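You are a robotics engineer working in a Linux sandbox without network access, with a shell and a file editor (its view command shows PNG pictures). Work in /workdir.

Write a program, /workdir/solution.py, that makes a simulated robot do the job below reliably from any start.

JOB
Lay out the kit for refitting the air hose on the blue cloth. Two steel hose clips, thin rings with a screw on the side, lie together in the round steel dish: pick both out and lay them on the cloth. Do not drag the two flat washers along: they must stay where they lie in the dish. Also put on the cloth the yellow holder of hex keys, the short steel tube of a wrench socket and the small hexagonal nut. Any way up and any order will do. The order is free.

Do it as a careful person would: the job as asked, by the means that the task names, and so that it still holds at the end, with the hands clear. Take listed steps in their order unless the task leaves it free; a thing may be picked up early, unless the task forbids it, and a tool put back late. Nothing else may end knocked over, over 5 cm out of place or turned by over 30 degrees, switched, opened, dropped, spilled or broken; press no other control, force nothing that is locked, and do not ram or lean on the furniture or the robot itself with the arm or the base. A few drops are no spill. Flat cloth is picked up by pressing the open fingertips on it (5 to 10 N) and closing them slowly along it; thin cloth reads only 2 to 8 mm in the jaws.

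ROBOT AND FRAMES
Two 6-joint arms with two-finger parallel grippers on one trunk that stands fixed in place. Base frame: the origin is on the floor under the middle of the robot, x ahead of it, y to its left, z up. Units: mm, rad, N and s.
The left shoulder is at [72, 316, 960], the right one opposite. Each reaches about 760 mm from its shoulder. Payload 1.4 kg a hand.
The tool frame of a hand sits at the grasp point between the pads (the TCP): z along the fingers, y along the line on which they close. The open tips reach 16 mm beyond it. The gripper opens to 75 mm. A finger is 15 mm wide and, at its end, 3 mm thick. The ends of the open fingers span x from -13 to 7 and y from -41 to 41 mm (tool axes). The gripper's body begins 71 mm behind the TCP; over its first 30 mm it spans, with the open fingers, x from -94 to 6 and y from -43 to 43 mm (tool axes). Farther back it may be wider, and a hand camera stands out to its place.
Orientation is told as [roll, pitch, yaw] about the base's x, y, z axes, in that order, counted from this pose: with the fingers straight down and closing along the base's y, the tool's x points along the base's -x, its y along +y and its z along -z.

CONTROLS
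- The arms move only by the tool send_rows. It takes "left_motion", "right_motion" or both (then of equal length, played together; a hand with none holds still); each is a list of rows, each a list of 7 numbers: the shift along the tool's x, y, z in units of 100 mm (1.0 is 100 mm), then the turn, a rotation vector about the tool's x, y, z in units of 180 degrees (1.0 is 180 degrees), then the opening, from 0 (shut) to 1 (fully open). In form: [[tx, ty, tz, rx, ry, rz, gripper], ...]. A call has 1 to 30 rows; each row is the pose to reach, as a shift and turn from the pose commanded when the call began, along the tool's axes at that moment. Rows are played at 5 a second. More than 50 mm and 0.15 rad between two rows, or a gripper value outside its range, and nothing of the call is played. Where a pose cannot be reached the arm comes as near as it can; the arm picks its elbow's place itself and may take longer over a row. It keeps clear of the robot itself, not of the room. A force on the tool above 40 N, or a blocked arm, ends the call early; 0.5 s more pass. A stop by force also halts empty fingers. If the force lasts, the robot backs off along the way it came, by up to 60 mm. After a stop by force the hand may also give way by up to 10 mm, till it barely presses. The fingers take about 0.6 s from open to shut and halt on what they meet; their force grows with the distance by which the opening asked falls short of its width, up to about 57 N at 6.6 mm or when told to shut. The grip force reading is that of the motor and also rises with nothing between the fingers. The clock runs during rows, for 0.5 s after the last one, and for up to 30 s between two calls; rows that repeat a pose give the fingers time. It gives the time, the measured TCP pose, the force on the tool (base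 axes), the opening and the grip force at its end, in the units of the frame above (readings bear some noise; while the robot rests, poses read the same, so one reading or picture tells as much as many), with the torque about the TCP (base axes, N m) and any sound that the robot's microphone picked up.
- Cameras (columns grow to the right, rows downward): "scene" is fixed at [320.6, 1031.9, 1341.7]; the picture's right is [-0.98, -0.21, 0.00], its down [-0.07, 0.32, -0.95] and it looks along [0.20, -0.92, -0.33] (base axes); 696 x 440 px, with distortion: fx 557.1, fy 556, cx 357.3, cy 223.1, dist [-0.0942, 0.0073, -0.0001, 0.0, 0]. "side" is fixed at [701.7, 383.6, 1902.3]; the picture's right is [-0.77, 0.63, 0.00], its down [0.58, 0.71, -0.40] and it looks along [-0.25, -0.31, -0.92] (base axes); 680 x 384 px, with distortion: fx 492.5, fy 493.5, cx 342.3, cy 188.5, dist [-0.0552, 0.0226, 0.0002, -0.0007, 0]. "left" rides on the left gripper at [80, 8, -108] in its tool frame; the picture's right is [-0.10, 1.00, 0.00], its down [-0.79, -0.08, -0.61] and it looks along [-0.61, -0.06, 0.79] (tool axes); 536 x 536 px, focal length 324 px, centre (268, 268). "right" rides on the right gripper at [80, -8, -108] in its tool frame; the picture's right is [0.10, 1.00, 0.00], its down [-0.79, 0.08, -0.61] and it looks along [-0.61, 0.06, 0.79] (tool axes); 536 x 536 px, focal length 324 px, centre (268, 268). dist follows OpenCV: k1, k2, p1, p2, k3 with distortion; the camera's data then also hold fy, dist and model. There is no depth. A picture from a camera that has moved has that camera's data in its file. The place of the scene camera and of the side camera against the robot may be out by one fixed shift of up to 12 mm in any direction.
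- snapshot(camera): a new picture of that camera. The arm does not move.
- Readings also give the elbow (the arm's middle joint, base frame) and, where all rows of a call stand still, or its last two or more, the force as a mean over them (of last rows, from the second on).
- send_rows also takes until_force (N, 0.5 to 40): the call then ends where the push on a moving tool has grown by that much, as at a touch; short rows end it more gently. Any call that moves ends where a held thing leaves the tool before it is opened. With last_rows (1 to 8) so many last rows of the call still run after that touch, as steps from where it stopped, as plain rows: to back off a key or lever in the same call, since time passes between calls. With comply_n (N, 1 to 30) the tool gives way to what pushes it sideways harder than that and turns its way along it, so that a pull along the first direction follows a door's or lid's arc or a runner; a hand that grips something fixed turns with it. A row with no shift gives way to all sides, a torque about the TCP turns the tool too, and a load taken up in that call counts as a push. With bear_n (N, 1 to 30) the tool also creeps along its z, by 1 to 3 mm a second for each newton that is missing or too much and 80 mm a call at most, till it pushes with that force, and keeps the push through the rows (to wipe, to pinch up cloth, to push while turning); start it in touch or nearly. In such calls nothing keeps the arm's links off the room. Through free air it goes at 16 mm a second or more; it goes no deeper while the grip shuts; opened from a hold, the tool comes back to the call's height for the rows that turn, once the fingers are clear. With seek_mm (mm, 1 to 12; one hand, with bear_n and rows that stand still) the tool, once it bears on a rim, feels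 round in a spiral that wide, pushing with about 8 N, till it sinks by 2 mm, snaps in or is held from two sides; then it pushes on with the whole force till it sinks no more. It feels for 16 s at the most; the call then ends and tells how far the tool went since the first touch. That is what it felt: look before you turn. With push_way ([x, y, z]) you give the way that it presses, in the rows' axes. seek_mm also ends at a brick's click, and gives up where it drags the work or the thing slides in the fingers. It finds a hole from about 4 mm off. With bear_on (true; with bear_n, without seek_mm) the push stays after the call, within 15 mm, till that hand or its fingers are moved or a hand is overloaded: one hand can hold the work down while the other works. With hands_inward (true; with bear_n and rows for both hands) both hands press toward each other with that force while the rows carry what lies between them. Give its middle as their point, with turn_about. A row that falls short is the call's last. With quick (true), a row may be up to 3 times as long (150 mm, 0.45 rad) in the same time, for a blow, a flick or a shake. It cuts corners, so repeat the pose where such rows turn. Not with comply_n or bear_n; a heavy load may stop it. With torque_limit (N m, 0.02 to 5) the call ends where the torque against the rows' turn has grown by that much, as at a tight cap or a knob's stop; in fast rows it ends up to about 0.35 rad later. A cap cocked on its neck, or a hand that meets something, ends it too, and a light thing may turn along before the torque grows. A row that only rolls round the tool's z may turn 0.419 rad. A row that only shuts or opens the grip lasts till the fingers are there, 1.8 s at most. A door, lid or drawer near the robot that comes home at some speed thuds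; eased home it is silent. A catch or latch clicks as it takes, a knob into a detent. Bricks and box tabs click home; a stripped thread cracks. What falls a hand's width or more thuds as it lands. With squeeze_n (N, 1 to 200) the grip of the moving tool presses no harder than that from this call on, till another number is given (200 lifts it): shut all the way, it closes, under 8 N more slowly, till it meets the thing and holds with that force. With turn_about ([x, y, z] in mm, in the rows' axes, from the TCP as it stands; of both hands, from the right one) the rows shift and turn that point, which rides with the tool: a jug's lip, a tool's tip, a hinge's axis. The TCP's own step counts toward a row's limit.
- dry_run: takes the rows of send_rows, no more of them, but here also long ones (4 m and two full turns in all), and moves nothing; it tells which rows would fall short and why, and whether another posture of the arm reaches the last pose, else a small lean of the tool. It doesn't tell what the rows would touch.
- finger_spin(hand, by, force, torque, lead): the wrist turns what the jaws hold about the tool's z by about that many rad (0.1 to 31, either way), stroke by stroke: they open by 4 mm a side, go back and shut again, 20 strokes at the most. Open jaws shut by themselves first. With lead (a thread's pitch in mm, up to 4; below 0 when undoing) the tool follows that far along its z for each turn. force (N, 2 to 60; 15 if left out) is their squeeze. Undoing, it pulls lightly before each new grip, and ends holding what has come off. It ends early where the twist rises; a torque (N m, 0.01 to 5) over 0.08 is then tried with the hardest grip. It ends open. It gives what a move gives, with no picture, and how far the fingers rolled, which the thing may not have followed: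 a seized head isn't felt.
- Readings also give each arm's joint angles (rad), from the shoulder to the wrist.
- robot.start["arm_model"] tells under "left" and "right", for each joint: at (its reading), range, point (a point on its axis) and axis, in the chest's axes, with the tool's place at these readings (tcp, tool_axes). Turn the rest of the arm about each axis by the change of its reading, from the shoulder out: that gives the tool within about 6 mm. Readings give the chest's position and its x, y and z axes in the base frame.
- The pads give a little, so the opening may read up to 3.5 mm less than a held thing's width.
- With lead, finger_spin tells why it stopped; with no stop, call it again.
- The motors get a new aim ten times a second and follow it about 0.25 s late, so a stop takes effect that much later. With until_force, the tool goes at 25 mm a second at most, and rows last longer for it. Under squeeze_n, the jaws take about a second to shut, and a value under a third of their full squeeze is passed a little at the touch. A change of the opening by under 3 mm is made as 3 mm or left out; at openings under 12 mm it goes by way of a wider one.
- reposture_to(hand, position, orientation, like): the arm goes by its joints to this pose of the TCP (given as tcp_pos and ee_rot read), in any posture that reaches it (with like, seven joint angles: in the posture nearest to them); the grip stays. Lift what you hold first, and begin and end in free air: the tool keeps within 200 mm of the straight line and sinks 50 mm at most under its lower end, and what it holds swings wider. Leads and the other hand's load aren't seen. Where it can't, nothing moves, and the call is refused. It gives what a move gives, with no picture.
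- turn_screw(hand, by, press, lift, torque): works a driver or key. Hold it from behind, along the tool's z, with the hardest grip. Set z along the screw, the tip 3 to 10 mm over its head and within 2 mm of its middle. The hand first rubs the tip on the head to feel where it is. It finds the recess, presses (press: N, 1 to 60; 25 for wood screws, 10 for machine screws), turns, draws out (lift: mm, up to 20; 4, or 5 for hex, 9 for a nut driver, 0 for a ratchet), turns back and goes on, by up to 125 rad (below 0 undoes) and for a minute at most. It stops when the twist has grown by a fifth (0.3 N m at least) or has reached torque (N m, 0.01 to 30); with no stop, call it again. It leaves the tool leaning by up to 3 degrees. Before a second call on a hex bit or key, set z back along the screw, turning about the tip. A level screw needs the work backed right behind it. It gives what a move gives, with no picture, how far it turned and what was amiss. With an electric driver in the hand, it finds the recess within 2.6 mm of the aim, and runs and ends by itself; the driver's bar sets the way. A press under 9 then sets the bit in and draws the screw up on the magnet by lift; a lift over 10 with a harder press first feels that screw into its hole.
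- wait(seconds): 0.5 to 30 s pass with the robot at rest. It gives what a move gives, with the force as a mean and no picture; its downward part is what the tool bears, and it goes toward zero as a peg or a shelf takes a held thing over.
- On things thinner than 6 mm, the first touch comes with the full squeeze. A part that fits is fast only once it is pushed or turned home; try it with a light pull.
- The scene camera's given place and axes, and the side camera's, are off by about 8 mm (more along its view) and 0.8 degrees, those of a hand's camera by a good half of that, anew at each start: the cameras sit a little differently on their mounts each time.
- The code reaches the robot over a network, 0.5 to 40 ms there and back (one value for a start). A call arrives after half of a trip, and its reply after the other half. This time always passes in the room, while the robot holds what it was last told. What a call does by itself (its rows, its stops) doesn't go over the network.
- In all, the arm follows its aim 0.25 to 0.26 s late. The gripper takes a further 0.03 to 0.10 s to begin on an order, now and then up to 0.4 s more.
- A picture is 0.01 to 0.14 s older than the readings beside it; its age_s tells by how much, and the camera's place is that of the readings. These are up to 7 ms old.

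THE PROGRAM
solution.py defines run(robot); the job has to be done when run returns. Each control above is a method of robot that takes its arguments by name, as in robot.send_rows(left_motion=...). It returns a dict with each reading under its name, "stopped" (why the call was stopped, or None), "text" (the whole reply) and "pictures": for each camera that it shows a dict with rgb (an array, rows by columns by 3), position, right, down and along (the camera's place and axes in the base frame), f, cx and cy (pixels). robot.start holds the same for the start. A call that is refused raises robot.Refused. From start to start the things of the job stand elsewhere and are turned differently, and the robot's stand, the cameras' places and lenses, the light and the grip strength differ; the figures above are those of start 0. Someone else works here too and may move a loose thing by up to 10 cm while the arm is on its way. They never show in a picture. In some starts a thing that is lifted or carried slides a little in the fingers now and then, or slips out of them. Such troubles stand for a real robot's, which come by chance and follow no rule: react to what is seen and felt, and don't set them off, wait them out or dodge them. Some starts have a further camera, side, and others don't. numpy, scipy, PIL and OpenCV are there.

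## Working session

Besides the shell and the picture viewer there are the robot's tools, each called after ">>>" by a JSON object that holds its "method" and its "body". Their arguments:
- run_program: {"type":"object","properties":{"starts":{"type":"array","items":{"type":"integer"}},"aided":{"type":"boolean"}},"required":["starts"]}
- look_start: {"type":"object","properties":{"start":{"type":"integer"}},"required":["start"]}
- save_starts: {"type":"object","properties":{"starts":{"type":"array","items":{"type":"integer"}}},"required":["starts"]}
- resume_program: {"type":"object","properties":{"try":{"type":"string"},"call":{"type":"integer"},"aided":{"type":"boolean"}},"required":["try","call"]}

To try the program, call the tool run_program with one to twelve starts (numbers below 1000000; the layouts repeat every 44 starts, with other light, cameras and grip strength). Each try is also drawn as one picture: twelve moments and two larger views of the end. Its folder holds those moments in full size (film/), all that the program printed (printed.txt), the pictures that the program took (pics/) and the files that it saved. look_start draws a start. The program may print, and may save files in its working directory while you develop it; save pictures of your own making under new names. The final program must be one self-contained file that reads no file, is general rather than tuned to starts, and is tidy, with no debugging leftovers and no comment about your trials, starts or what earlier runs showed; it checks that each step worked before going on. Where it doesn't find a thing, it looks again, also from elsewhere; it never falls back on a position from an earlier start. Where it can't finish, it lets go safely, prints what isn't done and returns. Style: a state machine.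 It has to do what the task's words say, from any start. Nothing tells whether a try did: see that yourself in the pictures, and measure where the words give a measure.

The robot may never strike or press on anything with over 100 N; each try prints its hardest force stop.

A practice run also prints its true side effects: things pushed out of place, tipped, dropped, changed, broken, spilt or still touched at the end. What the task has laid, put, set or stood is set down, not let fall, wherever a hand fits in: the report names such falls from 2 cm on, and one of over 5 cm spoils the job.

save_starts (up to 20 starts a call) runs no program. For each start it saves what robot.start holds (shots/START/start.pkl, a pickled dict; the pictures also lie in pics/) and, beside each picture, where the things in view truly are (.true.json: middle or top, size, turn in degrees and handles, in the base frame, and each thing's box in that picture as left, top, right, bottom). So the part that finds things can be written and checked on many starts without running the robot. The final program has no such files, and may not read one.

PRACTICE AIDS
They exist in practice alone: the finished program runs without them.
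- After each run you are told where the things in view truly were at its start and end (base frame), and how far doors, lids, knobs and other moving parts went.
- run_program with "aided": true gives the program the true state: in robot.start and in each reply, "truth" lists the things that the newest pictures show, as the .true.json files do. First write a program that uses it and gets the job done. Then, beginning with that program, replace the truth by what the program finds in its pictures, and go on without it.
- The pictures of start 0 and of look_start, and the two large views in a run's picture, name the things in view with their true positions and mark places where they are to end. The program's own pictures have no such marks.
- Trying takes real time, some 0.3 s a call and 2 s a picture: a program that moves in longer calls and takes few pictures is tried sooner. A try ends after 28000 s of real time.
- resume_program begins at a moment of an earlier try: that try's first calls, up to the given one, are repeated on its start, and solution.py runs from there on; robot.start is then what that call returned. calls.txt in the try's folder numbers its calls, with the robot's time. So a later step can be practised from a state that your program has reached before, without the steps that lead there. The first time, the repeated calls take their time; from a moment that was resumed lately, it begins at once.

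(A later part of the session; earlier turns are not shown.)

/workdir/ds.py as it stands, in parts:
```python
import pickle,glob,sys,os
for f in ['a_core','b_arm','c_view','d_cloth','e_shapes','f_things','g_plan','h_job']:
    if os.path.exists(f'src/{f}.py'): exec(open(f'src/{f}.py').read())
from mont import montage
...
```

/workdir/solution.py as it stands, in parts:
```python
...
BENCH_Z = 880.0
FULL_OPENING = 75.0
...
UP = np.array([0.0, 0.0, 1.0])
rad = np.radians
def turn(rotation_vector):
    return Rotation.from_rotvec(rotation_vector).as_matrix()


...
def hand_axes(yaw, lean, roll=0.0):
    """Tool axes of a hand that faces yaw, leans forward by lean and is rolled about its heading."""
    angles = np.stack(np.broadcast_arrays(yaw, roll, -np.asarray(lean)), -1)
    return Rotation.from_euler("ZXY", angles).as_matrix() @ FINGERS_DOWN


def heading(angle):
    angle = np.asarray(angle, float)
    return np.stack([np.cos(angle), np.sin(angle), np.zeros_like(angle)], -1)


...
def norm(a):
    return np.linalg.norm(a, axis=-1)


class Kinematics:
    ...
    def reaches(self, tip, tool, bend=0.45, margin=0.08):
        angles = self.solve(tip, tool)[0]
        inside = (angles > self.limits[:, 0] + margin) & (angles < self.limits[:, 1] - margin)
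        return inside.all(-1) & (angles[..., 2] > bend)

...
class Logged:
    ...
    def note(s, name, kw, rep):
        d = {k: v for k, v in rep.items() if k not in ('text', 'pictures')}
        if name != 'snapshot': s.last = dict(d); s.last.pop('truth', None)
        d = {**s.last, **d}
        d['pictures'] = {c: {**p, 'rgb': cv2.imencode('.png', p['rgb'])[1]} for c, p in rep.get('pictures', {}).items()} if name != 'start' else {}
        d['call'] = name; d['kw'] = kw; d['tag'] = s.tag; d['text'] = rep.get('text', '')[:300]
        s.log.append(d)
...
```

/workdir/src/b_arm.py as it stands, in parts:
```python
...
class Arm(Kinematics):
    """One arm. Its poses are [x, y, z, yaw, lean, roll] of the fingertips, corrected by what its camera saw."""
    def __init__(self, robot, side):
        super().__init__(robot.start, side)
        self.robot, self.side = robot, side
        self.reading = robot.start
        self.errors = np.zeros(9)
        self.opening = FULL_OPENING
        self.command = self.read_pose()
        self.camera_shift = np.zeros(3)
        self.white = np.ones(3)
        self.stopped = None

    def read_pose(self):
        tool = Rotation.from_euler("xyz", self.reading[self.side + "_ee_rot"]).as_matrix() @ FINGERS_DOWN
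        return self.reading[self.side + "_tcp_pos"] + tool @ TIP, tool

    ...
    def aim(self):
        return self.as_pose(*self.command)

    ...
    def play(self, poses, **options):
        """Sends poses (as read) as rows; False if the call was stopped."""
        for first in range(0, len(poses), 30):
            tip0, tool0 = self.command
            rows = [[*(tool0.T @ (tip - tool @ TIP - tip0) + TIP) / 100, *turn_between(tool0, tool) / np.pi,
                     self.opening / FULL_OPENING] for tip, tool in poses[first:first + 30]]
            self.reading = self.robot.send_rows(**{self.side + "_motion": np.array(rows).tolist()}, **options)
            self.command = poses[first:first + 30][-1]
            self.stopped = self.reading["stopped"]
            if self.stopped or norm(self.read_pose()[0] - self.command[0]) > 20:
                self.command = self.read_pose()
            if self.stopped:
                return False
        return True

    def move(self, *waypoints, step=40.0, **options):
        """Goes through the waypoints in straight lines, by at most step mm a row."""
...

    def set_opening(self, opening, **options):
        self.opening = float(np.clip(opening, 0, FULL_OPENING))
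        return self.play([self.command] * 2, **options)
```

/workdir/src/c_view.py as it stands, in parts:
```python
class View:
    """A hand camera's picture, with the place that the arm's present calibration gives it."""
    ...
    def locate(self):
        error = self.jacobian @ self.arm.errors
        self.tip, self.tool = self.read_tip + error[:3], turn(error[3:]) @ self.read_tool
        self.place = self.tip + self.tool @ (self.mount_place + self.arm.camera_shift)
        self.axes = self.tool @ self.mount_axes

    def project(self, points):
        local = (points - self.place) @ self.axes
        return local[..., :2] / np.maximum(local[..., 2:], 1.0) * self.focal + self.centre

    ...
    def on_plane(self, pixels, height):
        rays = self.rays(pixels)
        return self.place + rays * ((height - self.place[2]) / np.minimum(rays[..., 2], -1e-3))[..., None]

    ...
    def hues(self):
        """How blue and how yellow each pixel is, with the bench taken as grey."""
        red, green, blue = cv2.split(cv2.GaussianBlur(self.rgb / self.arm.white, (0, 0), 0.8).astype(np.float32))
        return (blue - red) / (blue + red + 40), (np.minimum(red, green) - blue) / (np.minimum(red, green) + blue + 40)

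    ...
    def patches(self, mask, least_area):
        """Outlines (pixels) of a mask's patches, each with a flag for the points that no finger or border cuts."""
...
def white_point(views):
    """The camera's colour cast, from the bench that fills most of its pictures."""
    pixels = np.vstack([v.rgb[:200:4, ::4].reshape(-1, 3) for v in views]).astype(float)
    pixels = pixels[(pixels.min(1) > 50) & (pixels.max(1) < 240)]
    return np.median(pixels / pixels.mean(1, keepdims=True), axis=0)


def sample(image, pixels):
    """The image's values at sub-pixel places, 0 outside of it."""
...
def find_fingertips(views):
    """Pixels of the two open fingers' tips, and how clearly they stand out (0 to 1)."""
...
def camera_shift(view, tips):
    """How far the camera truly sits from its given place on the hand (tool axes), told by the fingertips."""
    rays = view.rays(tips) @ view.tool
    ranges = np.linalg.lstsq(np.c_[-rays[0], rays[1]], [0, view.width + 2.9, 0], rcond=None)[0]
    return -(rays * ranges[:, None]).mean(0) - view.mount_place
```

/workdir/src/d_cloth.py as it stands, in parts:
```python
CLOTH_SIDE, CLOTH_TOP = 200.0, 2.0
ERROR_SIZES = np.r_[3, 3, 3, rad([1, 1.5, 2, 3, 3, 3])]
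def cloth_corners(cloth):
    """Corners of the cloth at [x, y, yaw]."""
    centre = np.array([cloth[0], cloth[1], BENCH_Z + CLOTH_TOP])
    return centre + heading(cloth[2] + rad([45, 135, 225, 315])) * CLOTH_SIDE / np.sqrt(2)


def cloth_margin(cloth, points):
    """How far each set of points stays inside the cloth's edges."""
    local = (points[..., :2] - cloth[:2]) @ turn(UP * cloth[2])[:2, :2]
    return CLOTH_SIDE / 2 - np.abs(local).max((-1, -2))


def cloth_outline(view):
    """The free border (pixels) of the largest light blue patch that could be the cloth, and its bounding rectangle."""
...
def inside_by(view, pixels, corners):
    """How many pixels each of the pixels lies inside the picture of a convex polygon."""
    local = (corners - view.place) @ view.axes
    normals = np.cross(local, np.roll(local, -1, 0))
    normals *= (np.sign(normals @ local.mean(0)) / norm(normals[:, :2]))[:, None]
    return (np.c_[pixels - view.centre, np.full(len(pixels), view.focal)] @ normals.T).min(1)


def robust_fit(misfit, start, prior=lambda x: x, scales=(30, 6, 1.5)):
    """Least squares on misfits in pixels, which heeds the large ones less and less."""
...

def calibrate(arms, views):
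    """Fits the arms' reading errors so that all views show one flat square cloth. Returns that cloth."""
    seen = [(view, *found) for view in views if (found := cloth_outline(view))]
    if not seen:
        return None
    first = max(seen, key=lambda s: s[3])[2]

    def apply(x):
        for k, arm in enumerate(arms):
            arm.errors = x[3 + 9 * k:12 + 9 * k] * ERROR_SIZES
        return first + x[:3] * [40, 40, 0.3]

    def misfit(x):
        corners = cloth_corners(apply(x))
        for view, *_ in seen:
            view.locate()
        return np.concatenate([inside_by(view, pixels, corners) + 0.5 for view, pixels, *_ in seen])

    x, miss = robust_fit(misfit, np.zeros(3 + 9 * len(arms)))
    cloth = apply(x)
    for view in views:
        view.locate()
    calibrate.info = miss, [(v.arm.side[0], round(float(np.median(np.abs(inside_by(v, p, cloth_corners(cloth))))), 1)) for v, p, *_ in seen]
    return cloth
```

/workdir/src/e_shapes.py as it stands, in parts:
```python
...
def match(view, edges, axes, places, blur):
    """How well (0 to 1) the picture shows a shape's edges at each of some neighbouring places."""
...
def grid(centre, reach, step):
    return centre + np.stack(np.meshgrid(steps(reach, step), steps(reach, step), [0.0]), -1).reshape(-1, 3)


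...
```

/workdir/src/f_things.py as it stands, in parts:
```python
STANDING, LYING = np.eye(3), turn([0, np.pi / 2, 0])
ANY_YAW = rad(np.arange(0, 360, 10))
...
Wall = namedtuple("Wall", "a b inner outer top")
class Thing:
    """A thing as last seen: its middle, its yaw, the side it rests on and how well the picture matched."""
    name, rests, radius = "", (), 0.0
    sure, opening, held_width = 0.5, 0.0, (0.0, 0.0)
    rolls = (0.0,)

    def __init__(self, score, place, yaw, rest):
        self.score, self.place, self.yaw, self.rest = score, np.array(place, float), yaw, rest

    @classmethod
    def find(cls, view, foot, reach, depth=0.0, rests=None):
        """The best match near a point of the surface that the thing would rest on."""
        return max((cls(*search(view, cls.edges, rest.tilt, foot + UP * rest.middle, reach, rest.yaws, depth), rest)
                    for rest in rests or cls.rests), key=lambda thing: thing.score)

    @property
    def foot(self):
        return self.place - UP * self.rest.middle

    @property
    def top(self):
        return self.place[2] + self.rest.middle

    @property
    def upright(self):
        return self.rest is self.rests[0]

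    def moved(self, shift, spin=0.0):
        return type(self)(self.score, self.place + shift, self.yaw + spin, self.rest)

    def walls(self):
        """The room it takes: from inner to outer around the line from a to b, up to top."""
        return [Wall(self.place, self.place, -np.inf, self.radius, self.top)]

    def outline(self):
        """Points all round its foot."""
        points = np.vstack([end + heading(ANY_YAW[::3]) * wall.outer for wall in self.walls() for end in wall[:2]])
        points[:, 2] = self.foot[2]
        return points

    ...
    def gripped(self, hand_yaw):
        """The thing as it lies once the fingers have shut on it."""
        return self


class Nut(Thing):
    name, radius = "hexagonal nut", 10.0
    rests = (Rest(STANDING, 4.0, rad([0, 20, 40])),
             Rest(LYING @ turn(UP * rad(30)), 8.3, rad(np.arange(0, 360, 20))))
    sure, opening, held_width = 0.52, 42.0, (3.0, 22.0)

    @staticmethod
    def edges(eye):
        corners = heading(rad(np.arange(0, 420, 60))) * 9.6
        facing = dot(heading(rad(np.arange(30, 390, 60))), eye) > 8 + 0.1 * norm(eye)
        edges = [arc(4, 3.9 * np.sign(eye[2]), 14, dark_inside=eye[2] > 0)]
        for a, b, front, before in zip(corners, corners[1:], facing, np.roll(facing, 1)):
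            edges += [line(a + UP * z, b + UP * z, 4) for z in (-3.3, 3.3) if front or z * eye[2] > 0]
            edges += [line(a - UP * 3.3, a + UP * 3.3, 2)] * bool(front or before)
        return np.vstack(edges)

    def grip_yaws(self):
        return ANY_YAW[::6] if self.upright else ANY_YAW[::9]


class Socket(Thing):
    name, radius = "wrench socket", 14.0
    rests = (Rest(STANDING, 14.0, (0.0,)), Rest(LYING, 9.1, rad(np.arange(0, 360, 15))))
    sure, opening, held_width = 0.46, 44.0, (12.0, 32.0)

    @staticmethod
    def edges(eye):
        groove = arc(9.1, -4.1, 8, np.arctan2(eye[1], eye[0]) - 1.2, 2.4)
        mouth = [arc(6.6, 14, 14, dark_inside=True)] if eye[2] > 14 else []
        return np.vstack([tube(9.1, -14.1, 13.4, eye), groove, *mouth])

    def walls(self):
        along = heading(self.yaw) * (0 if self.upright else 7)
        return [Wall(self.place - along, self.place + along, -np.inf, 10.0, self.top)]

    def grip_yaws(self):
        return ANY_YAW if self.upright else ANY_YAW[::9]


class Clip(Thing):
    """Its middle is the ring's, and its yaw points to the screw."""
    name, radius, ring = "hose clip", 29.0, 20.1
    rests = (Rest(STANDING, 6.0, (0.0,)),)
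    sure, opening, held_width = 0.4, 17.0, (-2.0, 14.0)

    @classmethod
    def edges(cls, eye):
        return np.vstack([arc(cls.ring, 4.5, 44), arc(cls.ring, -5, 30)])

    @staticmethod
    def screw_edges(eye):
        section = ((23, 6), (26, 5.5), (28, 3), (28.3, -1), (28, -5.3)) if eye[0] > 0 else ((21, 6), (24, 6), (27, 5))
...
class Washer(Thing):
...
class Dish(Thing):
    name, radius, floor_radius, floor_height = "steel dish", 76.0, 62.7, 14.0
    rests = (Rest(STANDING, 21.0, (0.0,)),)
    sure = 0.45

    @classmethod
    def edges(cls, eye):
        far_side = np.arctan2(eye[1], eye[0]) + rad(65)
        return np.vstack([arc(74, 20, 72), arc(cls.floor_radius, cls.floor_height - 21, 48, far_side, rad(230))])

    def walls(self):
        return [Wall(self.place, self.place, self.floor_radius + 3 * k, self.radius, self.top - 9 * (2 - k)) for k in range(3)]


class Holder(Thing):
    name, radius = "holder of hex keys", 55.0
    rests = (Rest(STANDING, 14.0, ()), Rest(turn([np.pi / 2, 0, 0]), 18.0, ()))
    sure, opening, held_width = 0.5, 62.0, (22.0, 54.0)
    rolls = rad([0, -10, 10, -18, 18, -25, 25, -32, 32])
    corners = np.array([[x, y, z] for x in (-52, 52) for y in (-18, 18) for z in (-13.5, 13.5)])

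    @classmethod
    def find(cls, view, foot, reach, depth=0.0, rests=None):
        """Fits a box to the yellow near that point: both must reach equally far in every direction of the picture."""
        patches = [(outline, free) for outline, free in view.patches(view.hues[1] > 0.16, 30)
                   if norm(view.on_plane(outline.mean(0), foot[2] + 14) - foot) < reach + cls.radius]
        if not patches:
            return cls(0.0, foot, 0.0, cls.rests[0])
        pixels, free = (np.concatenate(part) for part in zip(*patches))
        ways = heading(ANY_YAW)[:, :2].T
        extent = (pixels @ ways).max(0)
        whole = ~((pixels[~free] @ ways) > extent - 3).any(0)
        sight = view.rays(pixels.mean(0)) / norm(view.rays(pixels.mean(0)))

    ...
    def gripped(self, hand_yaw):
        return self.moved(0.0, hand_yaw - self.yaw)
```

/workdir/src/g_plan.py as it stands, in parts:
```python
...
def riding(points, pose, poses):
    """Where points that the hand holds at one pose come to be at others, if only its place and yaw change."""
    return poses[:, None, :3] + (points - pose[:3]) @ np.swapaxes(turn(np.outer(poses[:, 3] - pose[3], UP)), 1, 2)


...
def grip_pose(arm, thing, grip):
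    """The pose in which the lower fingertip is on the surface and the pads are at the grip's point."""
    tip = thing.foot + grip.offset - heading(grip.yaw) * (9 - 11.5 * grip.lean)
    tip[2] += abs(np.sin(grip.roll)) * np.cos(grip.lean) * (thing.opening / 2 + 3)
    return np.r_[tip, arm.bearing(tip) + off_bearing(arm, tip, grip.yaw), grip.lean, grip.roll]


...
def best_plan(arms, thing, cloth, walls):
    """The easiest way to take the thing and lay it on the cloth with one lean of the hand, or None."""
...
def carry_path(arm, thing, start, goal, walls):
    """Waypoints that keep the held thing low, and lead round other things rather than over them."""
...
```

```bash
cd /workdir && python3 - <<'E'
p='/workdir/src/b_arm.py'; s=open(p).read()
s=s.replace("norm(self.read_pose()[0] - self.command[0]) > 20","norm(self.read_pose()[0] - self.command[0]) > 40")
s=s.replace('''        self.stopped = None

''','''        self.stopped = None
        self.outward = 1 if side == "left" else -1

''',1)
s=s[:s.index("    def set_opening")]+'''    def shift(self, by, **options):
        return self.move(self.aim + np.r_[by, 0, 0, 0], **options)

    def settle(self, pose, tolerance=2.0):
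        """Goes to a pose and makes up for the lag of the soft joints; False if stopped or held back."""
        for _ in range(6):
            if not self.move(np.r_[self.aim[:3] + pose[:3] - self.pose[:3], pose[3:]], step=25):
                return False
            if norm(pose[:3] - self.pose[:3]) < tolerance:
                break
            if norm(self.aim[:3] - self.pose[:3]) > 22:
                return False
        return True

    def feel_down(self, place, deepest=20.0):
        """Sinks over a place in short steps until the fingertips stop following; False if they meet nothing."""
        stalled, following = 0.0, False
        while self.pose[2] > place[2] - deepest:
            before = self.pose[:3]
            step = 7.0 if before[2] > place[2] + 16 else 3.0
            sideways = np.clip(0.6 * (place - before)[:2], -2, 2) * (stalled < 2)
            if not self.shift(np.r_[sideways, -step]):
                return False
            sunk = before[2] - self.pose[2]
            stalled = stalled + step - sunk if sunk < 0.4 * step else 0.0
            following |= sunk > 0.7 * step
            if stalled > (7 if following else 20):
                return self.shift(UP * stalled)
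        return False

    def rise(self, height):
        return self.settle(self.pose * [1, 1, 1, 0, 0, 0] + np.r_[UP * height, self.aim[3:]], tolerance=4)

    def set_opening(self, opening):
        self.opening = float(np.clip(opening, 0, FULL_OPENING))
        return self.play([self.command] * 4)

    def park(self):
        yaw = self.outward * rad(40)
        self.opening = FULL_OPENING
        return self.move(np.r_[self.base + heading(yaw) * 270 + UP * 80, yaw, rad(15), 0])

    def view_pose(self, target, distance, lean, swing):
        """A pose from which the camera sees the target, clear of the fingers, from about that distance."""
        yaw = self.bearing(target) + swing
        for extra in np.arange(0, 400, 20):
            for lean_now in np.arange(lean, rad(45), rad(2)):
                tool = hand_axes(yaw, lean_now)
                tip = target - heading(yaw) * extra - tool @ (CAMERA + distance * np.array([-0.28, 0, 0.96]))
                if self.reaches(tip, tool, rad(38)):
                    return np.r_[tip, yaw, lean_now, 0]
        return self.aim
'''
open(p,'w').write(s)

p='/workdir/src/d_cloth.py'; s=open(p).read()
s=s[:s.index("def calibrate")]+'''def calibrate(arms, views):
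    """Fits the arms' reading errors so that all views show one flat square cloth. Returns that cloth."""
    seen = [(view, *found) for view in views if (found := cloth_outline(view))]
    if not seen:
        return None
    first = max(seen, key=lambda s: s[3])[2]
    seen = [(view, pixels) for view, pixels, box, _ in seen if norm(box[:2] - first[:2]) < CLOTH_SIDE]

    def apply(x):
        for k, arm in enumerate(arms):
            arm.errors = x[3 + 9 * k:12 + 9 * k] * ERROR_SIZES
        return first + x[:3] * [40, 40, 0.3]

    def misfit(x):
        corners = cloth_corners(apply(x))
        for view in views:
            view.locate()
        return np.concatenate([inside_by(view, pixels, corners) + 0.5 for view, pixels in seen])

    def prior(x):
        return np.r_[x, np.ravel([view.tip[:2] - view.read_tip[:2] for view in views]) / 12]

    x, miss = robust_fit(misfit, np.zeros(3 + 9 * len(arms)), prior)
    misfit(x)
    return apply(x) if miss < 3 else None


def refit_cloth(view, cloth):
    """The cloth as one more view shows it."""
    found = cloth_outline(view)
    if found is None:
        return cloth
    size = np.array([10, 10, 0.05])
    x, miss = robust_fit(lambda x: inside_by(view, found[0], cloth_corners(cloth + x * size)) + 0.5, np.zeros(3))
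    return cloth + x * size if miss < 4 else cloth
'''
open(p,'w').write(s)

p='/workdir/src/f_things.py'; s=open(p).read()
s=s.replace('''    name, rests, radius = "", (), 0.0
    sure, opening, held_width = 0.5, 0.0, (0.0, 0.0)
    rolls = (0.0,)
''','''    name, rests, radius = "", (), 0.0
    sure, reach, depth_error = 0.5, 12.0, 8.0
    opening, held_width, rolls = 0.0, (0.0, 0.0), (0.0,)
''')
s=s.replace('''    @property
    def foot(self):''','''    @classmethod
    def hints(cls, view):
        """Pixels near which the thing may be."""
        return view.spots

    @property
    def foot(self):''',1)
s=s.replace("    sure, opening, held_width = 0.52, 42.0, (3.0, 22.0)","    sure, depth_error = 0.48, 14.0\n    opening, held_width = 42.0, (4.0, 22.0)")
s=s.replace("    sure, opening, held_width = 0.46, 44.0, (12.0, 32.0)","    sure, depth_error = 0.44, 10.0\n    opening, held_width = 44.0, (12.0, 32.0)")
s=s.replace("    sure, opening, held_width = 0.4, 17.0, (-2.0, 14.0)","    sure, reach, depth_error = 0.38, 26.0, 6.0\n    opening, held_width = 17.0, (-2.0, 14.0)")
s=s.replace("    sure, opening, held_width = 0.5, 62.0, (22.0, 54.0)","    sure, reach, depth_error = 0.5, 20.0, 14.0\n    opening, held_width = 62.0, (22.0, 54.0)")
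s=s.replace("    sure = 0.45\n","    sure, reach = 0.45, 45.0\n")
a=s.index("    @classmethod\n    def find(cls, view, foot, reach, depth=0.0, rests=None):\n        clip"); b=s.index("    def walls(self):\n        screw")
s=s[:a]+'''    def find_screw(self, view, walls):
        """Turns the clip so that its screw is where the picture shows it, in a place that nothing else takes."""
        def evidence(yaw):
            screw = self.foot + heading(yaw + np.array([-0.2, 0, 0.2])) * 25 + UP
            return match(view, self.screw_edges, turn(UP * yaw), self.place[None], 1.3)[0] - (gap(screw, walls) < 0)
        self.yaw = max(ANY_YAW, key=evidence)

'''+s[b:]
s=s.replace('''    def walls(self):
        return [Wall(self.place, self.place, self.floor_radius''','''    @property
    def floor(self):
        return self.foot + UP * self.floor_height

    def holds(self, place):
        return norm((place - self.place)[:2]) < self.floor_radius

    def floor_points(self):
        return [point for point in grid(self.floor, 45, 15) if norm(point - self.floor) < 52]

    def walls(self):
        return [Wall(self.place, self.place, self.floor_radius''')
s=s.replace('''    @classmethod
    def find(cls, view, foot, reach, depth=0.0, rests=None):
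        """Fits a box''','''    @staticmethod
    def yellow(view):
        return view.patches(view.hues[1] > 0.16, 30)

    @classmethod
    def hints(cls, view):
        return [outline.mean(0) for outline, _ in cls.yellow(view) if len(outline) > 60]

    @classmethod
    def find(cls, view, foot, reach, depth=0.0, rests=None):
        """Fits a box''')
s=s.replace("for outline, free in view.patches(view.hues[1] > 0.16, 30)\n","for outline, free in cls.yellow(view)\n")
open(p,'w').write(s)
E
cat > src/h_job.py <<'E'


KIT = (Holder, Clip, Clip, Socket, Nut)
MAX_PICKS, MAX_SEARCHES, MAX_STEPS = 6, 5, 400
CLOSE, WIDE = 220.0, 320.0


class Item:
    """One piece of the kit, and what is known of it."""

    def __init__(self, kind):
        self.kind = kind
        self.seen = None
        self.last_place = None
        self.leads = []
        self.picks = self.searches = 0

    def lose(self, place):
        self.seen, self.last_place, self.leads, self.searches = None, place, [place], 0


class Job:
    """The state machine: each state is a method that returns the next one."""

    def __init__(self, robot):
        self.robot = robot
        self.arms = [Arm(robot, "left"), Arm(robot, "right")]
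        self.arm = None
        self.views, self.surveys = [], 0
        self.cloth, self.dish, self.washers, self.first_washers = None, None, [], []
        self.items = [Item(kind) for kind in KIT]
        self.item = self.plan = self.target = self.held_at = None

    # What is known of the bench

    def others(self, item=None):
        things = [self.dish, *self.washers, *(other.seen for other in self.items if other is not item)]
        return [thing for thing in things if thing]

    def walls(self, item=None):
        return [wall for thing in self.others(item) for wall in thing.walls()]

    def in_dish(self, place):
        return self.dish is not None and self.dish.holds(place)

    def support(self, place):
        """The point of the dish's floor, the cloth or the bench under a place."""
        if self.in_dish(place):
            return np.r_[place[:2], self.dish.floor[2]]
        return np.r_[place[:2], BENCH_Z + CLOTH_TOP * (cloth_margin(self.cloth, place[None]) > 0)]

    def laid(self, item):
        return item.seen is not None and cloth_margin(self.cloth, item.seen.outline()) > 2

    # Looking

    def use(self, arm):
        if self.arm not in (None, arm):
            self.arm.park()
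        self.arm = arm

    def snapshot(self):
        return View(self.arm, self.robot.snapshot(camera=self.arm.side)["pictures"][self.arm.side])

    def look_at(self, place, distance, swing=0.0, lean=rad(20), arm=None):
        self.use(arm or min(self.arms, key=lambda arm: norm((place - arm.base)[:2]) - 110 * (arm is self.arm)))
        self.arm.opening = FULL_OPENING
        self.arm.move(self.arm.view_pose(place, distance, lean, swing))
        return self.snapshot()

    def sweep(self):
        """Pictures of the whole bench from both hands, from other places each time."""
        aside = rad((0, 18, -18)[self.surveys % 3])
        self.surveys += 1
        self.views = []
        for arm in self.arms:
            for radius, lean, bearings in ((380, 20, (38, -2, -42)), (580, 30, (-35, -2, 30))):
                for bearing in rad(bearings) * arm.outward + aside:
                    place = np.r_[(arm.base + heading(bearing) * radius)[:2], BENCH_Z]
                    self.views.append(self.look_at(place, WIDE + 10, -aside, rad(lean), arm))

    def explained(self, thing, view, others):
        """Whether a match is really one of the other things."""
        sight = thing.place + (view.place - thing.place) * np.linspace(0, 45, 24)[:, None] / (view.place - thing.place)[2]
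        for other in others:
            apart = norm((thing.place - other.place)[:2])
            if isinstance(other, Dish) and isinstance(thing, (Clip, Washer)):
                continue
            if apart < 0.55 * (thing.radius + other.radius) or gap(sight, other.walls()) < 0 and thing.radius < 20:
                return True
            if isinstance(other, Dish) and apart < other.radius:
                return True
        return False

    def sightings(self, kind, views, others, any_rest=False, feet=None):
        """Places at which the views show something like that kind of thing, the likeliest first."""
        found = []
        for view in views:
            hinted = [self.support(view.on_plane(pixel, BENCH_Z + kind.rests[0].middle)) for pixel in kind.hints(view)]
            for foot in hinted if feet is None else feet:
                if foot[0] > 280 and norm(foot - view.place) < 560 and min(norm(foot - a.base) for a in self.arms) < 800:
                    thing = kind.find(view, foot, kind.reach if feet is None else 8, rests=None if any_rest else kind.rests[:1])
                    if thing.score > 0.6 * kind.sure and not self.explained(thing, view, others):
                        around = view.project(thing.place + heading(ANY_YAW) * (thing.radius + 22))
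                        found.append((thing.score - 0.5 * sample(view.busy, around).mean() * (feet is None), thing))
        distinct = []
        for _, thing in sorted(found, key=lambda entry: -entry[0]):
            if all(norm((thing.place - other.place)[:2]) > 1.1 * kind.radius for other in distinct):
                distinct.append(thing)
        return distinct

    def inspect_dish(self, place):
        """Looks closely at the dish, and finds its washers. Returns the view, or None if the dish is not there."""
        view = self.look_at(place, CLOSE)
        dish = Dish.find(view, np.r_[place[:2], BENCH_Z], 30, 16)
        if dish.score < Dish.sure:
            return None
        for item in self.items:
            if item.seen and self.in_dish(item.seen.place):
                item.seen = item.seen.moved(dish.place - self.dish.place)
        self.dish = dish
        self.washers = [washer for washer in self.sightings(Washer, [view], [], feet=dish.floor_points())[:2]
                        if washer.score > Washer.sure]
        return view

    def confirm(self, item, place):
        """Looks closely at a place, and notes the item as seen if it is there."""
        if self.in_dish(place):
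            offset = place - self.dish.floor
            view = self.inspect_dish(self.dish.floor)
            place = self.dish.floor + offset
        else:
            view = self.look_at(place, CLOSE)
        return view is not None and self.recognise(item, view, place)

    def recognise(self, item, view, place):
        rests = item.kind.rests if item.picks or item.searches > 1 else item.kind.rests[:1]
        thing = item.kind.find(view, self.support(place), 18, rests=rests)
        if thing.score < thing.sure or self.explained(thing, view, self.others(item)):
            return False
        if item.kind is Clip:
            thing.find_screw(view, [wall for other in self.others(item) for wall in other.walls()[:1]])
        item.seen = thing
        return True

    def track(self, depth):
        """Finds the target again from where the hand is; False if it has gone."""
        old = self.target
        new = old.find(self.snapshot(), old.foot, 12, depth, [old.rest])
        if new.score < 0.7 * old.sure or not new.lies_like(old):
            return False
        self.target = old.moved(new.place - old.place)
        return True

    def withdraw(self):
        self.arm.rise(42)
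        self.arm.shift(hand_axes(*self.arm.aim[3:]) @ [0, 0, -55])

    # The states

    def start(self):
        for arm in self.arms:
            arm.shift([-8, 0, 110])
            arm.park()
        return self.find_cloth

    def find_cloth(self):
        """Surveys the bench, and calibrates cameras and arms on the fingertips and the cloth."""
        self.sweep()
        for arm in self.arms:
            own = [view for view in self.views if view.arm is arm]
            tips, clearness = find_fingertips(own)
            arm.white = white_point(own)
            if clearness > 0.3 and not arm.camera_shift.any():
                arm.camera_shift = camera_shift(own[0], tips)
        self.cloth = calibrate(self.arms, self.views)
        if self.cloth is not None:
            middle = np.r_[self.cloth[:2], BENCH_Z]
            for arm in reversed(self.arms):
                if norm(middle - arm.base) < 800:
                    self.views += [self.look_at(middle, distance, 0.0, rad(25), arm) for distance in (WIDE + 10, 250)]
            self.cloth = calibrate(self.arms, self.views)
        if self.cloth is None:
            return self.find_cloth if self.surveys < 3 else self.finish
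        return self.find_dish

    def find_dish(self):
        for lead in self.sightings(Dish, self.views, [])[:3]:
            view = self.inspect_dish(lead.foot)
            if view:
                self.first_washers = [washer.place - self.dish.place for washer in self.washers]
                rings = self.sightings(Clip, [view], [], feet=self.dish.floor_points())
                for item, ring in zip([item for item in self.items if item.kind is Clip], rings):
                    item.leads = [ring.foot]
                return self.choose
        if self.surveys >= 3:
            return self.choose
        self.sweep()
        return self.find_dish

    def choose(self):
        """Takes up the next item: first those to be found, then those to be brought to the cloth."""
        for self.item in self.items:
            if self.item.seen is None and self.item.searches <= MAX_SEARCHES:
                return self.search
        for self.item in self.items:
            if self.item.seen and not self.laid(self.item) and self.item.picks < MAX_PICKS:
                plan = best_plan(self.arms, self.item.seen, self.cloth, self.walls(self.item))
                if plan:
                    self.use(plan.arm)
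                    return self.prepare
        return self.finish

    def search(self):
        """Follows up the leads to an item; without any, looks for new ones, first nearby and then everywhere."""
        item = self.item
        if item.leads:
            self.confirm(item, item.leads.pop(0))
            return self.choose
        item.searches += 1
        if item.searches > MAX_SEARCHES:
            return self.choose
        if item.last_place is not None and item.searches <= 2:
            swings = (0,) if item.searches == 1 else (-0.7, 0.7)
            views = [self.look_at(item.last_place, WIDE, swing) for swing in swings]
        else:
            if item.searches > 1:
                self.sweep()
            views = self.views
        found = self.sightings(item.kind, views, self.others(item), any_rest=item.picks > 0 or item.searches > 1)
        if item.kind is Clip and self.dish and (view := self.inspect_dish(self.dish.floor)):
            found += self.sightings(Clip, [view], self.others(item), feet=self.dish.floor_points())
        item.leads = [thing.foot for thing in sorted(found[:3], key=lambda thing: -thing.score)]
        return self.search

    def prepare(self):
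        """Sees the item afresh with the hand that is to take it, and plans the move."""
        item = self.item
        item.picks += 1
        arm, place = self.arm, item.seen.foot
        if not self.confirm(item, place):
            item.lose(place)
            return self.choose
        self.use(arm)
        self.plan = best_plan([arm], item.seen, self.cloth, self.walls(item))
        self.target = item.seen
        return self.approach if self.plan else self.choose

    def approach(self):
        """Brings the open fingers over the item, correcting by a new picture at each stop."""
        arm, grip = self.arm, self.plan.grip
        arm.opening = self.target.opening
        over = np.r_[UP * (2 * self.target.rest.middle + 16), 0, 0, 0]
        back = np.r_[hand_axes(*grip[1:]) @ [0, 0, -55], 0, 0, 0]
        for offset, depth in ((over + back, 16), (over, 8), (over, 4), (over, 4)):
            pose = grip_pose(arm, self.target, grip) + offset
            if not (arm.settle(pose, 2.5 if offset is over else 8) and self.track(depth)):
                return self.retreat
            if offset is over and norm((grip_pose(arm, self.target, grip) - arm.pose)[:2]) < 5:
                return self.descend
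        return self.retreat

    def descend(self):
        """Feels for the surface beside the item, and checks that the item lies between the pads."""
        arm, grip = self.arm, self.plan.grip
        for _ in range(3):
            pose = grip_pose(arm, self.target, grip)
            if not arm.feel_down(pose[:3]) or arm.pose[2] - pose[2] > self.target.depth_error:
                return self.retreat
            self.target = self.target.moved(UP * (arm.pose[2] - pose[2]))
            if not self.track(0):
                return self.retreat
            pose = grip_pose(arm, self.target, grip)
            along, across, _ = (pose - arm.pose)[:3] @ turn(UP * grip.yaw)
            if abs(along) < self.target.slack and abs(across) < self.target.opening / 4:
                return self.grip
            arm.rise(16)
            arm.settle(pose + [0, 0, 16, 0, 0, 0])
        return self.retreat

    def grip(self):
        arm = self.arm
        arm.set_opening(0)
        self.held_at = arm.pose
        self.target = self.target.gripped(self.held_at[3])
        return self.lift if self.holding() else self.let_go

    def holding(self):
        least, most = self.target.held_width
        return least < self.arm.width < most

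    def lift(self):
        """Lifts the item and checks that it has come along."""
        if not (self.arm.rise(CARRY_HEIGHTS[0]) and self.holding()):
            return self.put_back
        if self.item.kind is Clip:
            seen = Clip.find(self.snapshot(), self.target.foot + (self.arm.pose - self.held_at)[:3], 8, 8)
            if seen.score < 0.7 * Clip.sure:
                return self.put_back
        return self.carry

    def carry(self):
        arm = self.arm
        spot = self.plan.spot + np.r_[UP * (self.held_at[2] - self.target.foot[2]), 0, 0, 0]
        path = carry_path(arm, self.target, self.held_at, spot, self.walls(self.item))
        if not (arm.settle(path[0], 4) and arm.move(*path[1:] + (arm.aim - arm.pose) * [0, 0, 1, 0, 0, 0])):
            return self.put_back
        if not (arm.settle(path[-1], 4) and self.holding()):
            return self.put_back
        return self.set_down

    def set_down(self):
        self.arm.feel_down(self.plan.spot[:3], deepest=25)
        return self.let_go

    def put_back(self):
        """After a mishap: whatever the fingers may still hold is lowered before they open."""
        if self.holding():
            self.arm.feel_down(self.support(self.arm.pose[:3]))
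        return self.let_go

    def let_go(self):
        pose = self.arm.pose
        self.arm.set_opening(self.target.opening)
        self.item.lose(self.support(riding(self.target.place[None], self.held_at, pose[None])[0, 0]))
        self.withdraw()
        return self.check_cloth

    def retreat(self):
        self.item.lose(self.support(self.target.place))
        self.withdraw()
        return self.choose

    def check_cloth(self):
        """Looks at the cloth and at all that should lie on it."""
        laid = [item for item in self.items if self.laid(item)]
        view = self.look_at(np.r_[self.cloth[:2], BENCH_Z], 280)
        self.cloth = refit_cloth(view, self.cloth)
        for item in laid:
            if not self.recognise(item, view, item.seen.foot):
                item.lose(item.seen.foot)
        return self.choose

    def finish(self):
        """Checks the washers, takes the hands away and tells what is not done."""
        if self.dish and self.inspect_dish(self.dish.floor):
            now = [washer.place - self.dish.place for washer in self.washers]
            if not all(any(norm(a - b) < 10 for b in now) for a in self.first_washers):
                print("Not done: a washer is not seen where it lay in the dish.")
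        self.use(None)
        if self.cloth is None:
            print("Not done: the cloth was not found, so nothing was moved.")
            return None
        for item in self.items:
            if not self.laid(item):
                print(f"Not done: a {item.kind.name}", "is not on the cloth." if item.seen else "was not found.")
        return None


def run(robot):
    job = Job(robot)
    state = job.start
    while state:
        state = state()
E
python3 - <<'E'
p='/workdir/src/f_things.py'; s=open(p).read()
s=s.replace("opening, held_width, rolls = 0.0, (0.0, 0.0), (0.0,)","opening, held_width, slack, rolls = 0.0, (0.0, 0.0), 4.0, (0.0,)")
s=s.replace("opening, held_width = 62.0, (22.0, 54.0)","opening, held_width, slack = 62.0, (22.0, 54.0), 15.0")
s=s.replace('''    def walls(self):
        """The room''','''    def lies_like(self, other):
        return norm(self.place - other.place) < 35

    def walls(self):
        """The room''',1)
s=s.replace('''    def walls(self):
        along = heading(self.yaw) * 40''','''    def lies_like(self, other):
        return super().lies_like(other) and abs(np.sin(self.yaw - other.yaw)) < 0.25

    def walls(self):
        along = heading(self.yaw) * 40''',1)
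open(p,'w').write(s)
E
cat > src/x_log.py <<'E'


import pickle, time, traceback
class Logged:
    def __init__(s, robot):
        s.r = robot; s.start = robot.start; s.Refused = robot.Refused; s.log = []; s.tag = 'start'; s.last = {}; s.job = None; s.note('start', {}, robot.start)
    def note(s, name, kw, rep):
        d = {k: v for k, v in rep.items() if k not in ('text', 'pictures')}
        if name != 'snapshot': s.last = dict(d); s.last.pop('truth', None)
        d = {**s.last, **d}
        d['pictures'] = {c: {**p, 'rgb': cv2.imencode('.png', p['rgb'])[1]} for c, p in rep.get('pictures', {}).items()} if name != 'start' else {}
        d['call'] = name; d['kw'] = kw; d['tag'] = s.tag; d['text'] = rep.get('text', '')[:400]
        if s.job: d['cal'] = {a.side: (a.errors.copy(), a.camera_shift.copy(), a.white.copy()) for a in s.job.arms}
        s.log.append(d)
    def __getattr__(s, name):
        f = getattr(s.r, name)
        def g(**kw):
            rep = f(**kw); s.note(name, kw, rep); return rep
        return g
_LOG = []; _R = [None]
np.set_printoptions(precision=1, suppress=True, linewidth=200)
def _say(*a): _LOG.append(f'[{len(_R[0].log)-1}] ' + ' '.join(str(x) for x in a))
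def _t(t): return 'None' if t is None else f'{type(t).__name__} s{t.score:.2f} {t.foot} y{np.degrees(t.yaw):.0f}' + ('' if t.upright else ' LYING')
def _p(p): return np.r_[p[:3], np.degrees(p[3:])]
def _wrap(cls, name, after):
    f = getattr(cls, name)
    def g(self, *a, **k):
        r = f(self, *a, **k); after(self, r, *a, **k); return r
    g.__name__ = name; setattr(cls, name, g)
def _state(name):
    f = getattr(Job, name)
    def g(self):
        _R[0].tag = name; _say('==', name, self.item.kind.__name__ if self.item else '', self.arm.side if self.arm else '', f't={_R[0].last.get("t")}')
        r = f(self)
        if name == 'prepare' and self.plan: _say('   plan', round(self.plan.cost, 1), 'grip', self.plan.grip.offset, np.degrees(self.plan.grip[1:]), 'spot', _p(self.plan.spot))
        if name == 'find_cloth': _say('   cloth', self.cloth, [(a.errors[:3], np.degrees(a.errors[3:]), a.camera_shift) for a in self.arms])
        if name in ('grip', 'lift', 'carry', 'set_down'): _say('   width', self.arm.width, 'pose', _p(self.arm.pose), 'stopped', self.arm.stopped)
        if name == 'check_cloth': _say('   cloth', self.cloth, [round(cloth_margin(self.cloth, i.seen.outline())) for i in self.items if i.seen])
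        return r
    g.__name__ = name; setattr(Job, name, g)
for _n in STATES: _state(_n)
_last = [None]
def _found(cls):
    f = cls.__dict__['find'].__func__
    def g(c, *a, **k): _last[0] = f(c, *a, **k); return _last[0]
    cls.find = classmethod(g)
_found(Thing); _found(Holder)
_wrap(Job, 'track', lambda s, r, *a: _say('   track', r, _t(_last[0]), 'miss', (grip_pose(s.arm, s.target, s.plan.grip) - s.arm.pose)[:3] @ turn(UP * s.plan.grip.yaw)))
_wrap(Job, 'recognise', lambda s, r, *a, **k: _say('   recognise', r, _t(_last[0])))
_wrap(Job, 'sightings', lambda s, r, *a, **k: _say('   sightings', '; '.join(_t(t) for t in r[:4])))
_wrap(Job, 'inspect_dish', lambda s, r, *a: _say('   dish', bool(r), _t(s.dish)))
_wrap(Job, 'lift', lambda s, r: _say('   in hand', _t(_last[0])) if s.item.kind is Clip else None)
_wrap(Arm, 'feel_down', lambda s, r, place, **k: _say('   feel', r, 'at', s.pose[:3] - place[:3]))
def _played(s, r, *a, **k):
    _R[0].log[-1].update(pose=s.pose, aim=s.aim, side=s.side)
    if not r: _say('   STOP', s.stopped)
_wrap(Arm, 'play', _played)
_wrap(Job, '__init__', lambda s, r, robot: setattr(robot, 'job', s))
_run = run
def run(robot):
    _R[0] = robot = Logged(robot); del _LOG[:]; t0 = time.process_time()
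    try: _run(robot)
    except Exception: _say(traceback.format_exc()); print(traceback.format_exc()[-600:])
    finally:
        _say('cpu', time.process_time() - t0)
        pickle.dump(robot.log, open('log.pkl', 'wb')); open('trace.txt', 'w').write('\n'.join(_LOG) + '\n')
E
cat > build.py <<'E'
import sys,re
s=''.join(open(f'src/{f}.py').read() for f in ['a_core','b_arm','c_view','d_cloth','e_shapes','f_things','g_plan','h_job'])
if 'final' not in sys.argv:
    st=re.findall(r'    def (\w+)\(self\):',s[s.index('    # The states'):])
    s+='\nSTATES = %r\n'%[x for x in st if x!='holding']+open('src/x_log.py').read()
open('solution.py','w').write(s); compile(s,'solution.py','exec'); print(len(s.splitlines()),'lines')
E
python3 build.py
```

```text
1292 lines
```

>>> {"method": "run_program", "body": {"starts": [0,2], "aided": true}}

```text
start 0: the program ran to its end; ended at 408 s after 469 calls; force stops 0; side effects: none; picture: runs/010_start0/film.png
truly, at the start (base frame, mm): hose clip middle [550.0, 280.0, 900.0], turned -90.0 degrees; shop cloth middle [600.0, 100.0, 881.0], its own corners [[491.0, 188.0, 881.0], [513.0, -9.0, 881.0], [710.0, 11.0, 883.0], [689.0, 210.0, 881.0]], 100% lying open; hose clip middle [550.0, 322.0, 900.0], turned -90.0 degrees; nut middle [379.0, 223.0, 884.0], turned -162.0 degrees; socket middle [403.0, 153.0, 894.0], turned 52.0 degrees; hex key set middle [618.0, -79.0, 894.0], turned 176.0 degrees; washer middle [590.0, 300.0, 895.0], turned -90.0 degrees; washer middle [510.0, 290.0, 895.0], turned -90.0 degrees; cross-head screwdriver middle [642.0, -268.0, 893.0], turned -82.0 degrees; lid middle [530.0, -220.0, 537.0], turned -80.0 degrees; steel parts dish middle [550.0, 300.0, 901.0],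 turned -90.0 degrees; torch middle [720.0, -280.0, 902.0], turned -78.0 degrees; data key middle [681.0, 600.0, 907.0], slid to -0.0 (shut 0.0, open 2.0)
truly, at the end (base frame, mm): hose clip middle [561.0, 63.0, 887.0], turned -106.0 degrees; shop cloth middle [602.0, 86.0, 881.0], its own corners [[495.0, 175.0, 881.0], [511.0, -22.0, 881.0], [709.0, -4.0, 883.0], [691.0, 194.0, 881.0]], 100% lying open; hose clip middle [562.0, 134.0, 887.0], turned -109.0 degrees; nut middle [544.0, 6.0, 885.0], turned -150.0 degrees; socket middle [620.0, 146.0, 895.0], turned 44.0 degrees; hex key set middle [618.0, -79.0, 894.0], turned 176.0 degrees; washer middle [590.0, 300.0, 895.0], turned -90.0 degrees; washer middle [509.0, 290.0, 895.0], turned -90.0 degrees; steel parts dish middle [550.0, 300.0, 901.0], turned -90.0 degrees; cross-head screwdriver middle [642.0, -268.0, 893.0], turned -82.0 degrees
truly, parts that move: data key slides from 0 (shut) to 2 (open) mm: -0 at the start, -0 to -0 on the way, -0 at the end; erase key slides from 0 (shut) to 2 (open) mm: -0 at the start, -0 to -0 on the way, -0 at the end; read key slides from 0 (shut) to 2 (open) mm: -0 at the start, -0 to -0 on the way, -0 at the end
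Not done: a holder of hex keys is not on the cloth.

start 2: the program ran to its end; ended at 551 s after 542 calls; force stops 0; side effects: none; picture: runs/010_start2/film.png
truly, at the start (base frame, mm): hose clip middle [550.0, -20.0, 900.0], turned -90.0 degrees; shop cloth middle [600.0, -200.0, 881.0], its own corners [[491.0, -112.0, 881.0], [513.0, -309.0, 881.0], [710.0, -289.0, 883.0], [689.0, -90.0, 881.0]], 100% lying open; hose clip middle [550.0, 22.0, 900.0], turned -90.0 degrees; nut middle [424.0, 115.0, 884.0], turned -96.0 degrees; socket middle [453.0, -283.0, 894.0], turned 36.0 degrees; hex key set middle [438.0, -468.0, 894.0], turned 10.0 degrees; washer middle [590.0, 0.0, 895.0], turned -90.0 degrees; washer middle [510.0, -10.0, 895.0], turned -90.0 degrees; steel parts dish middle [550.0, 0.0, 901.0], turned -90.0 degrees; data key middle [681.0, 300.0, 907.0], slid to -0.0 (shut 0.0, open 2.0); erase key middle [711.0, 283.0, 907.0], slid to -0.0 (shut 0.0, open 2.0); fault code reader middle [723.0, 300.0, 891.0], turned -90.0 degrees
truly, at the end (base frame, mm): hose clip middle [613.0, -159.0, 887.0], turned -94.0 degrees; shop cloth middle [598.0, -202.0, 881.0], its own corners [[486.0, -121.0, 881.0], [517.0, -309.0, 881.0], [711.0, -286.0, 883.0], [683.0, -92.0, 881.0]], 99% lying open; hose clip middle [539.0, -157.0, 887.0], turned -130.0 degrees; nut middle [424.0, 115.0, 884.0], turned -96.0 degrees; socket middle [538.0, -227.0, 895.0], turned -7.0 degrees; hex key set middle [595.0, -251.0, 895.0], turned 6.0 degrees; washer middle [590.0, 0.0, 895.0], turned -90.0 degrees; washer middle [507.0, -11.0, 895.0], turned -88.0 degrees; cross-head screwdriver middle [642.0, -568.0, 893.0], turned -82.0 degrees
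truly, parts that move: data key slides from 0 (shut) to 2 (open) mm: -0 at the start, -0 to -0 on the way, -0 at the end; erase key slides from 0 (shut) to 2 (open) mm: -0 at the start, -0 to -0 on the way, -0 at the end; read key slides from 0 (shut) to 2 (open) mm: -0 at the start, -0 to -0 on the way, -0 at the end
Not done: a hexagonal nut is not on the cloth.
```

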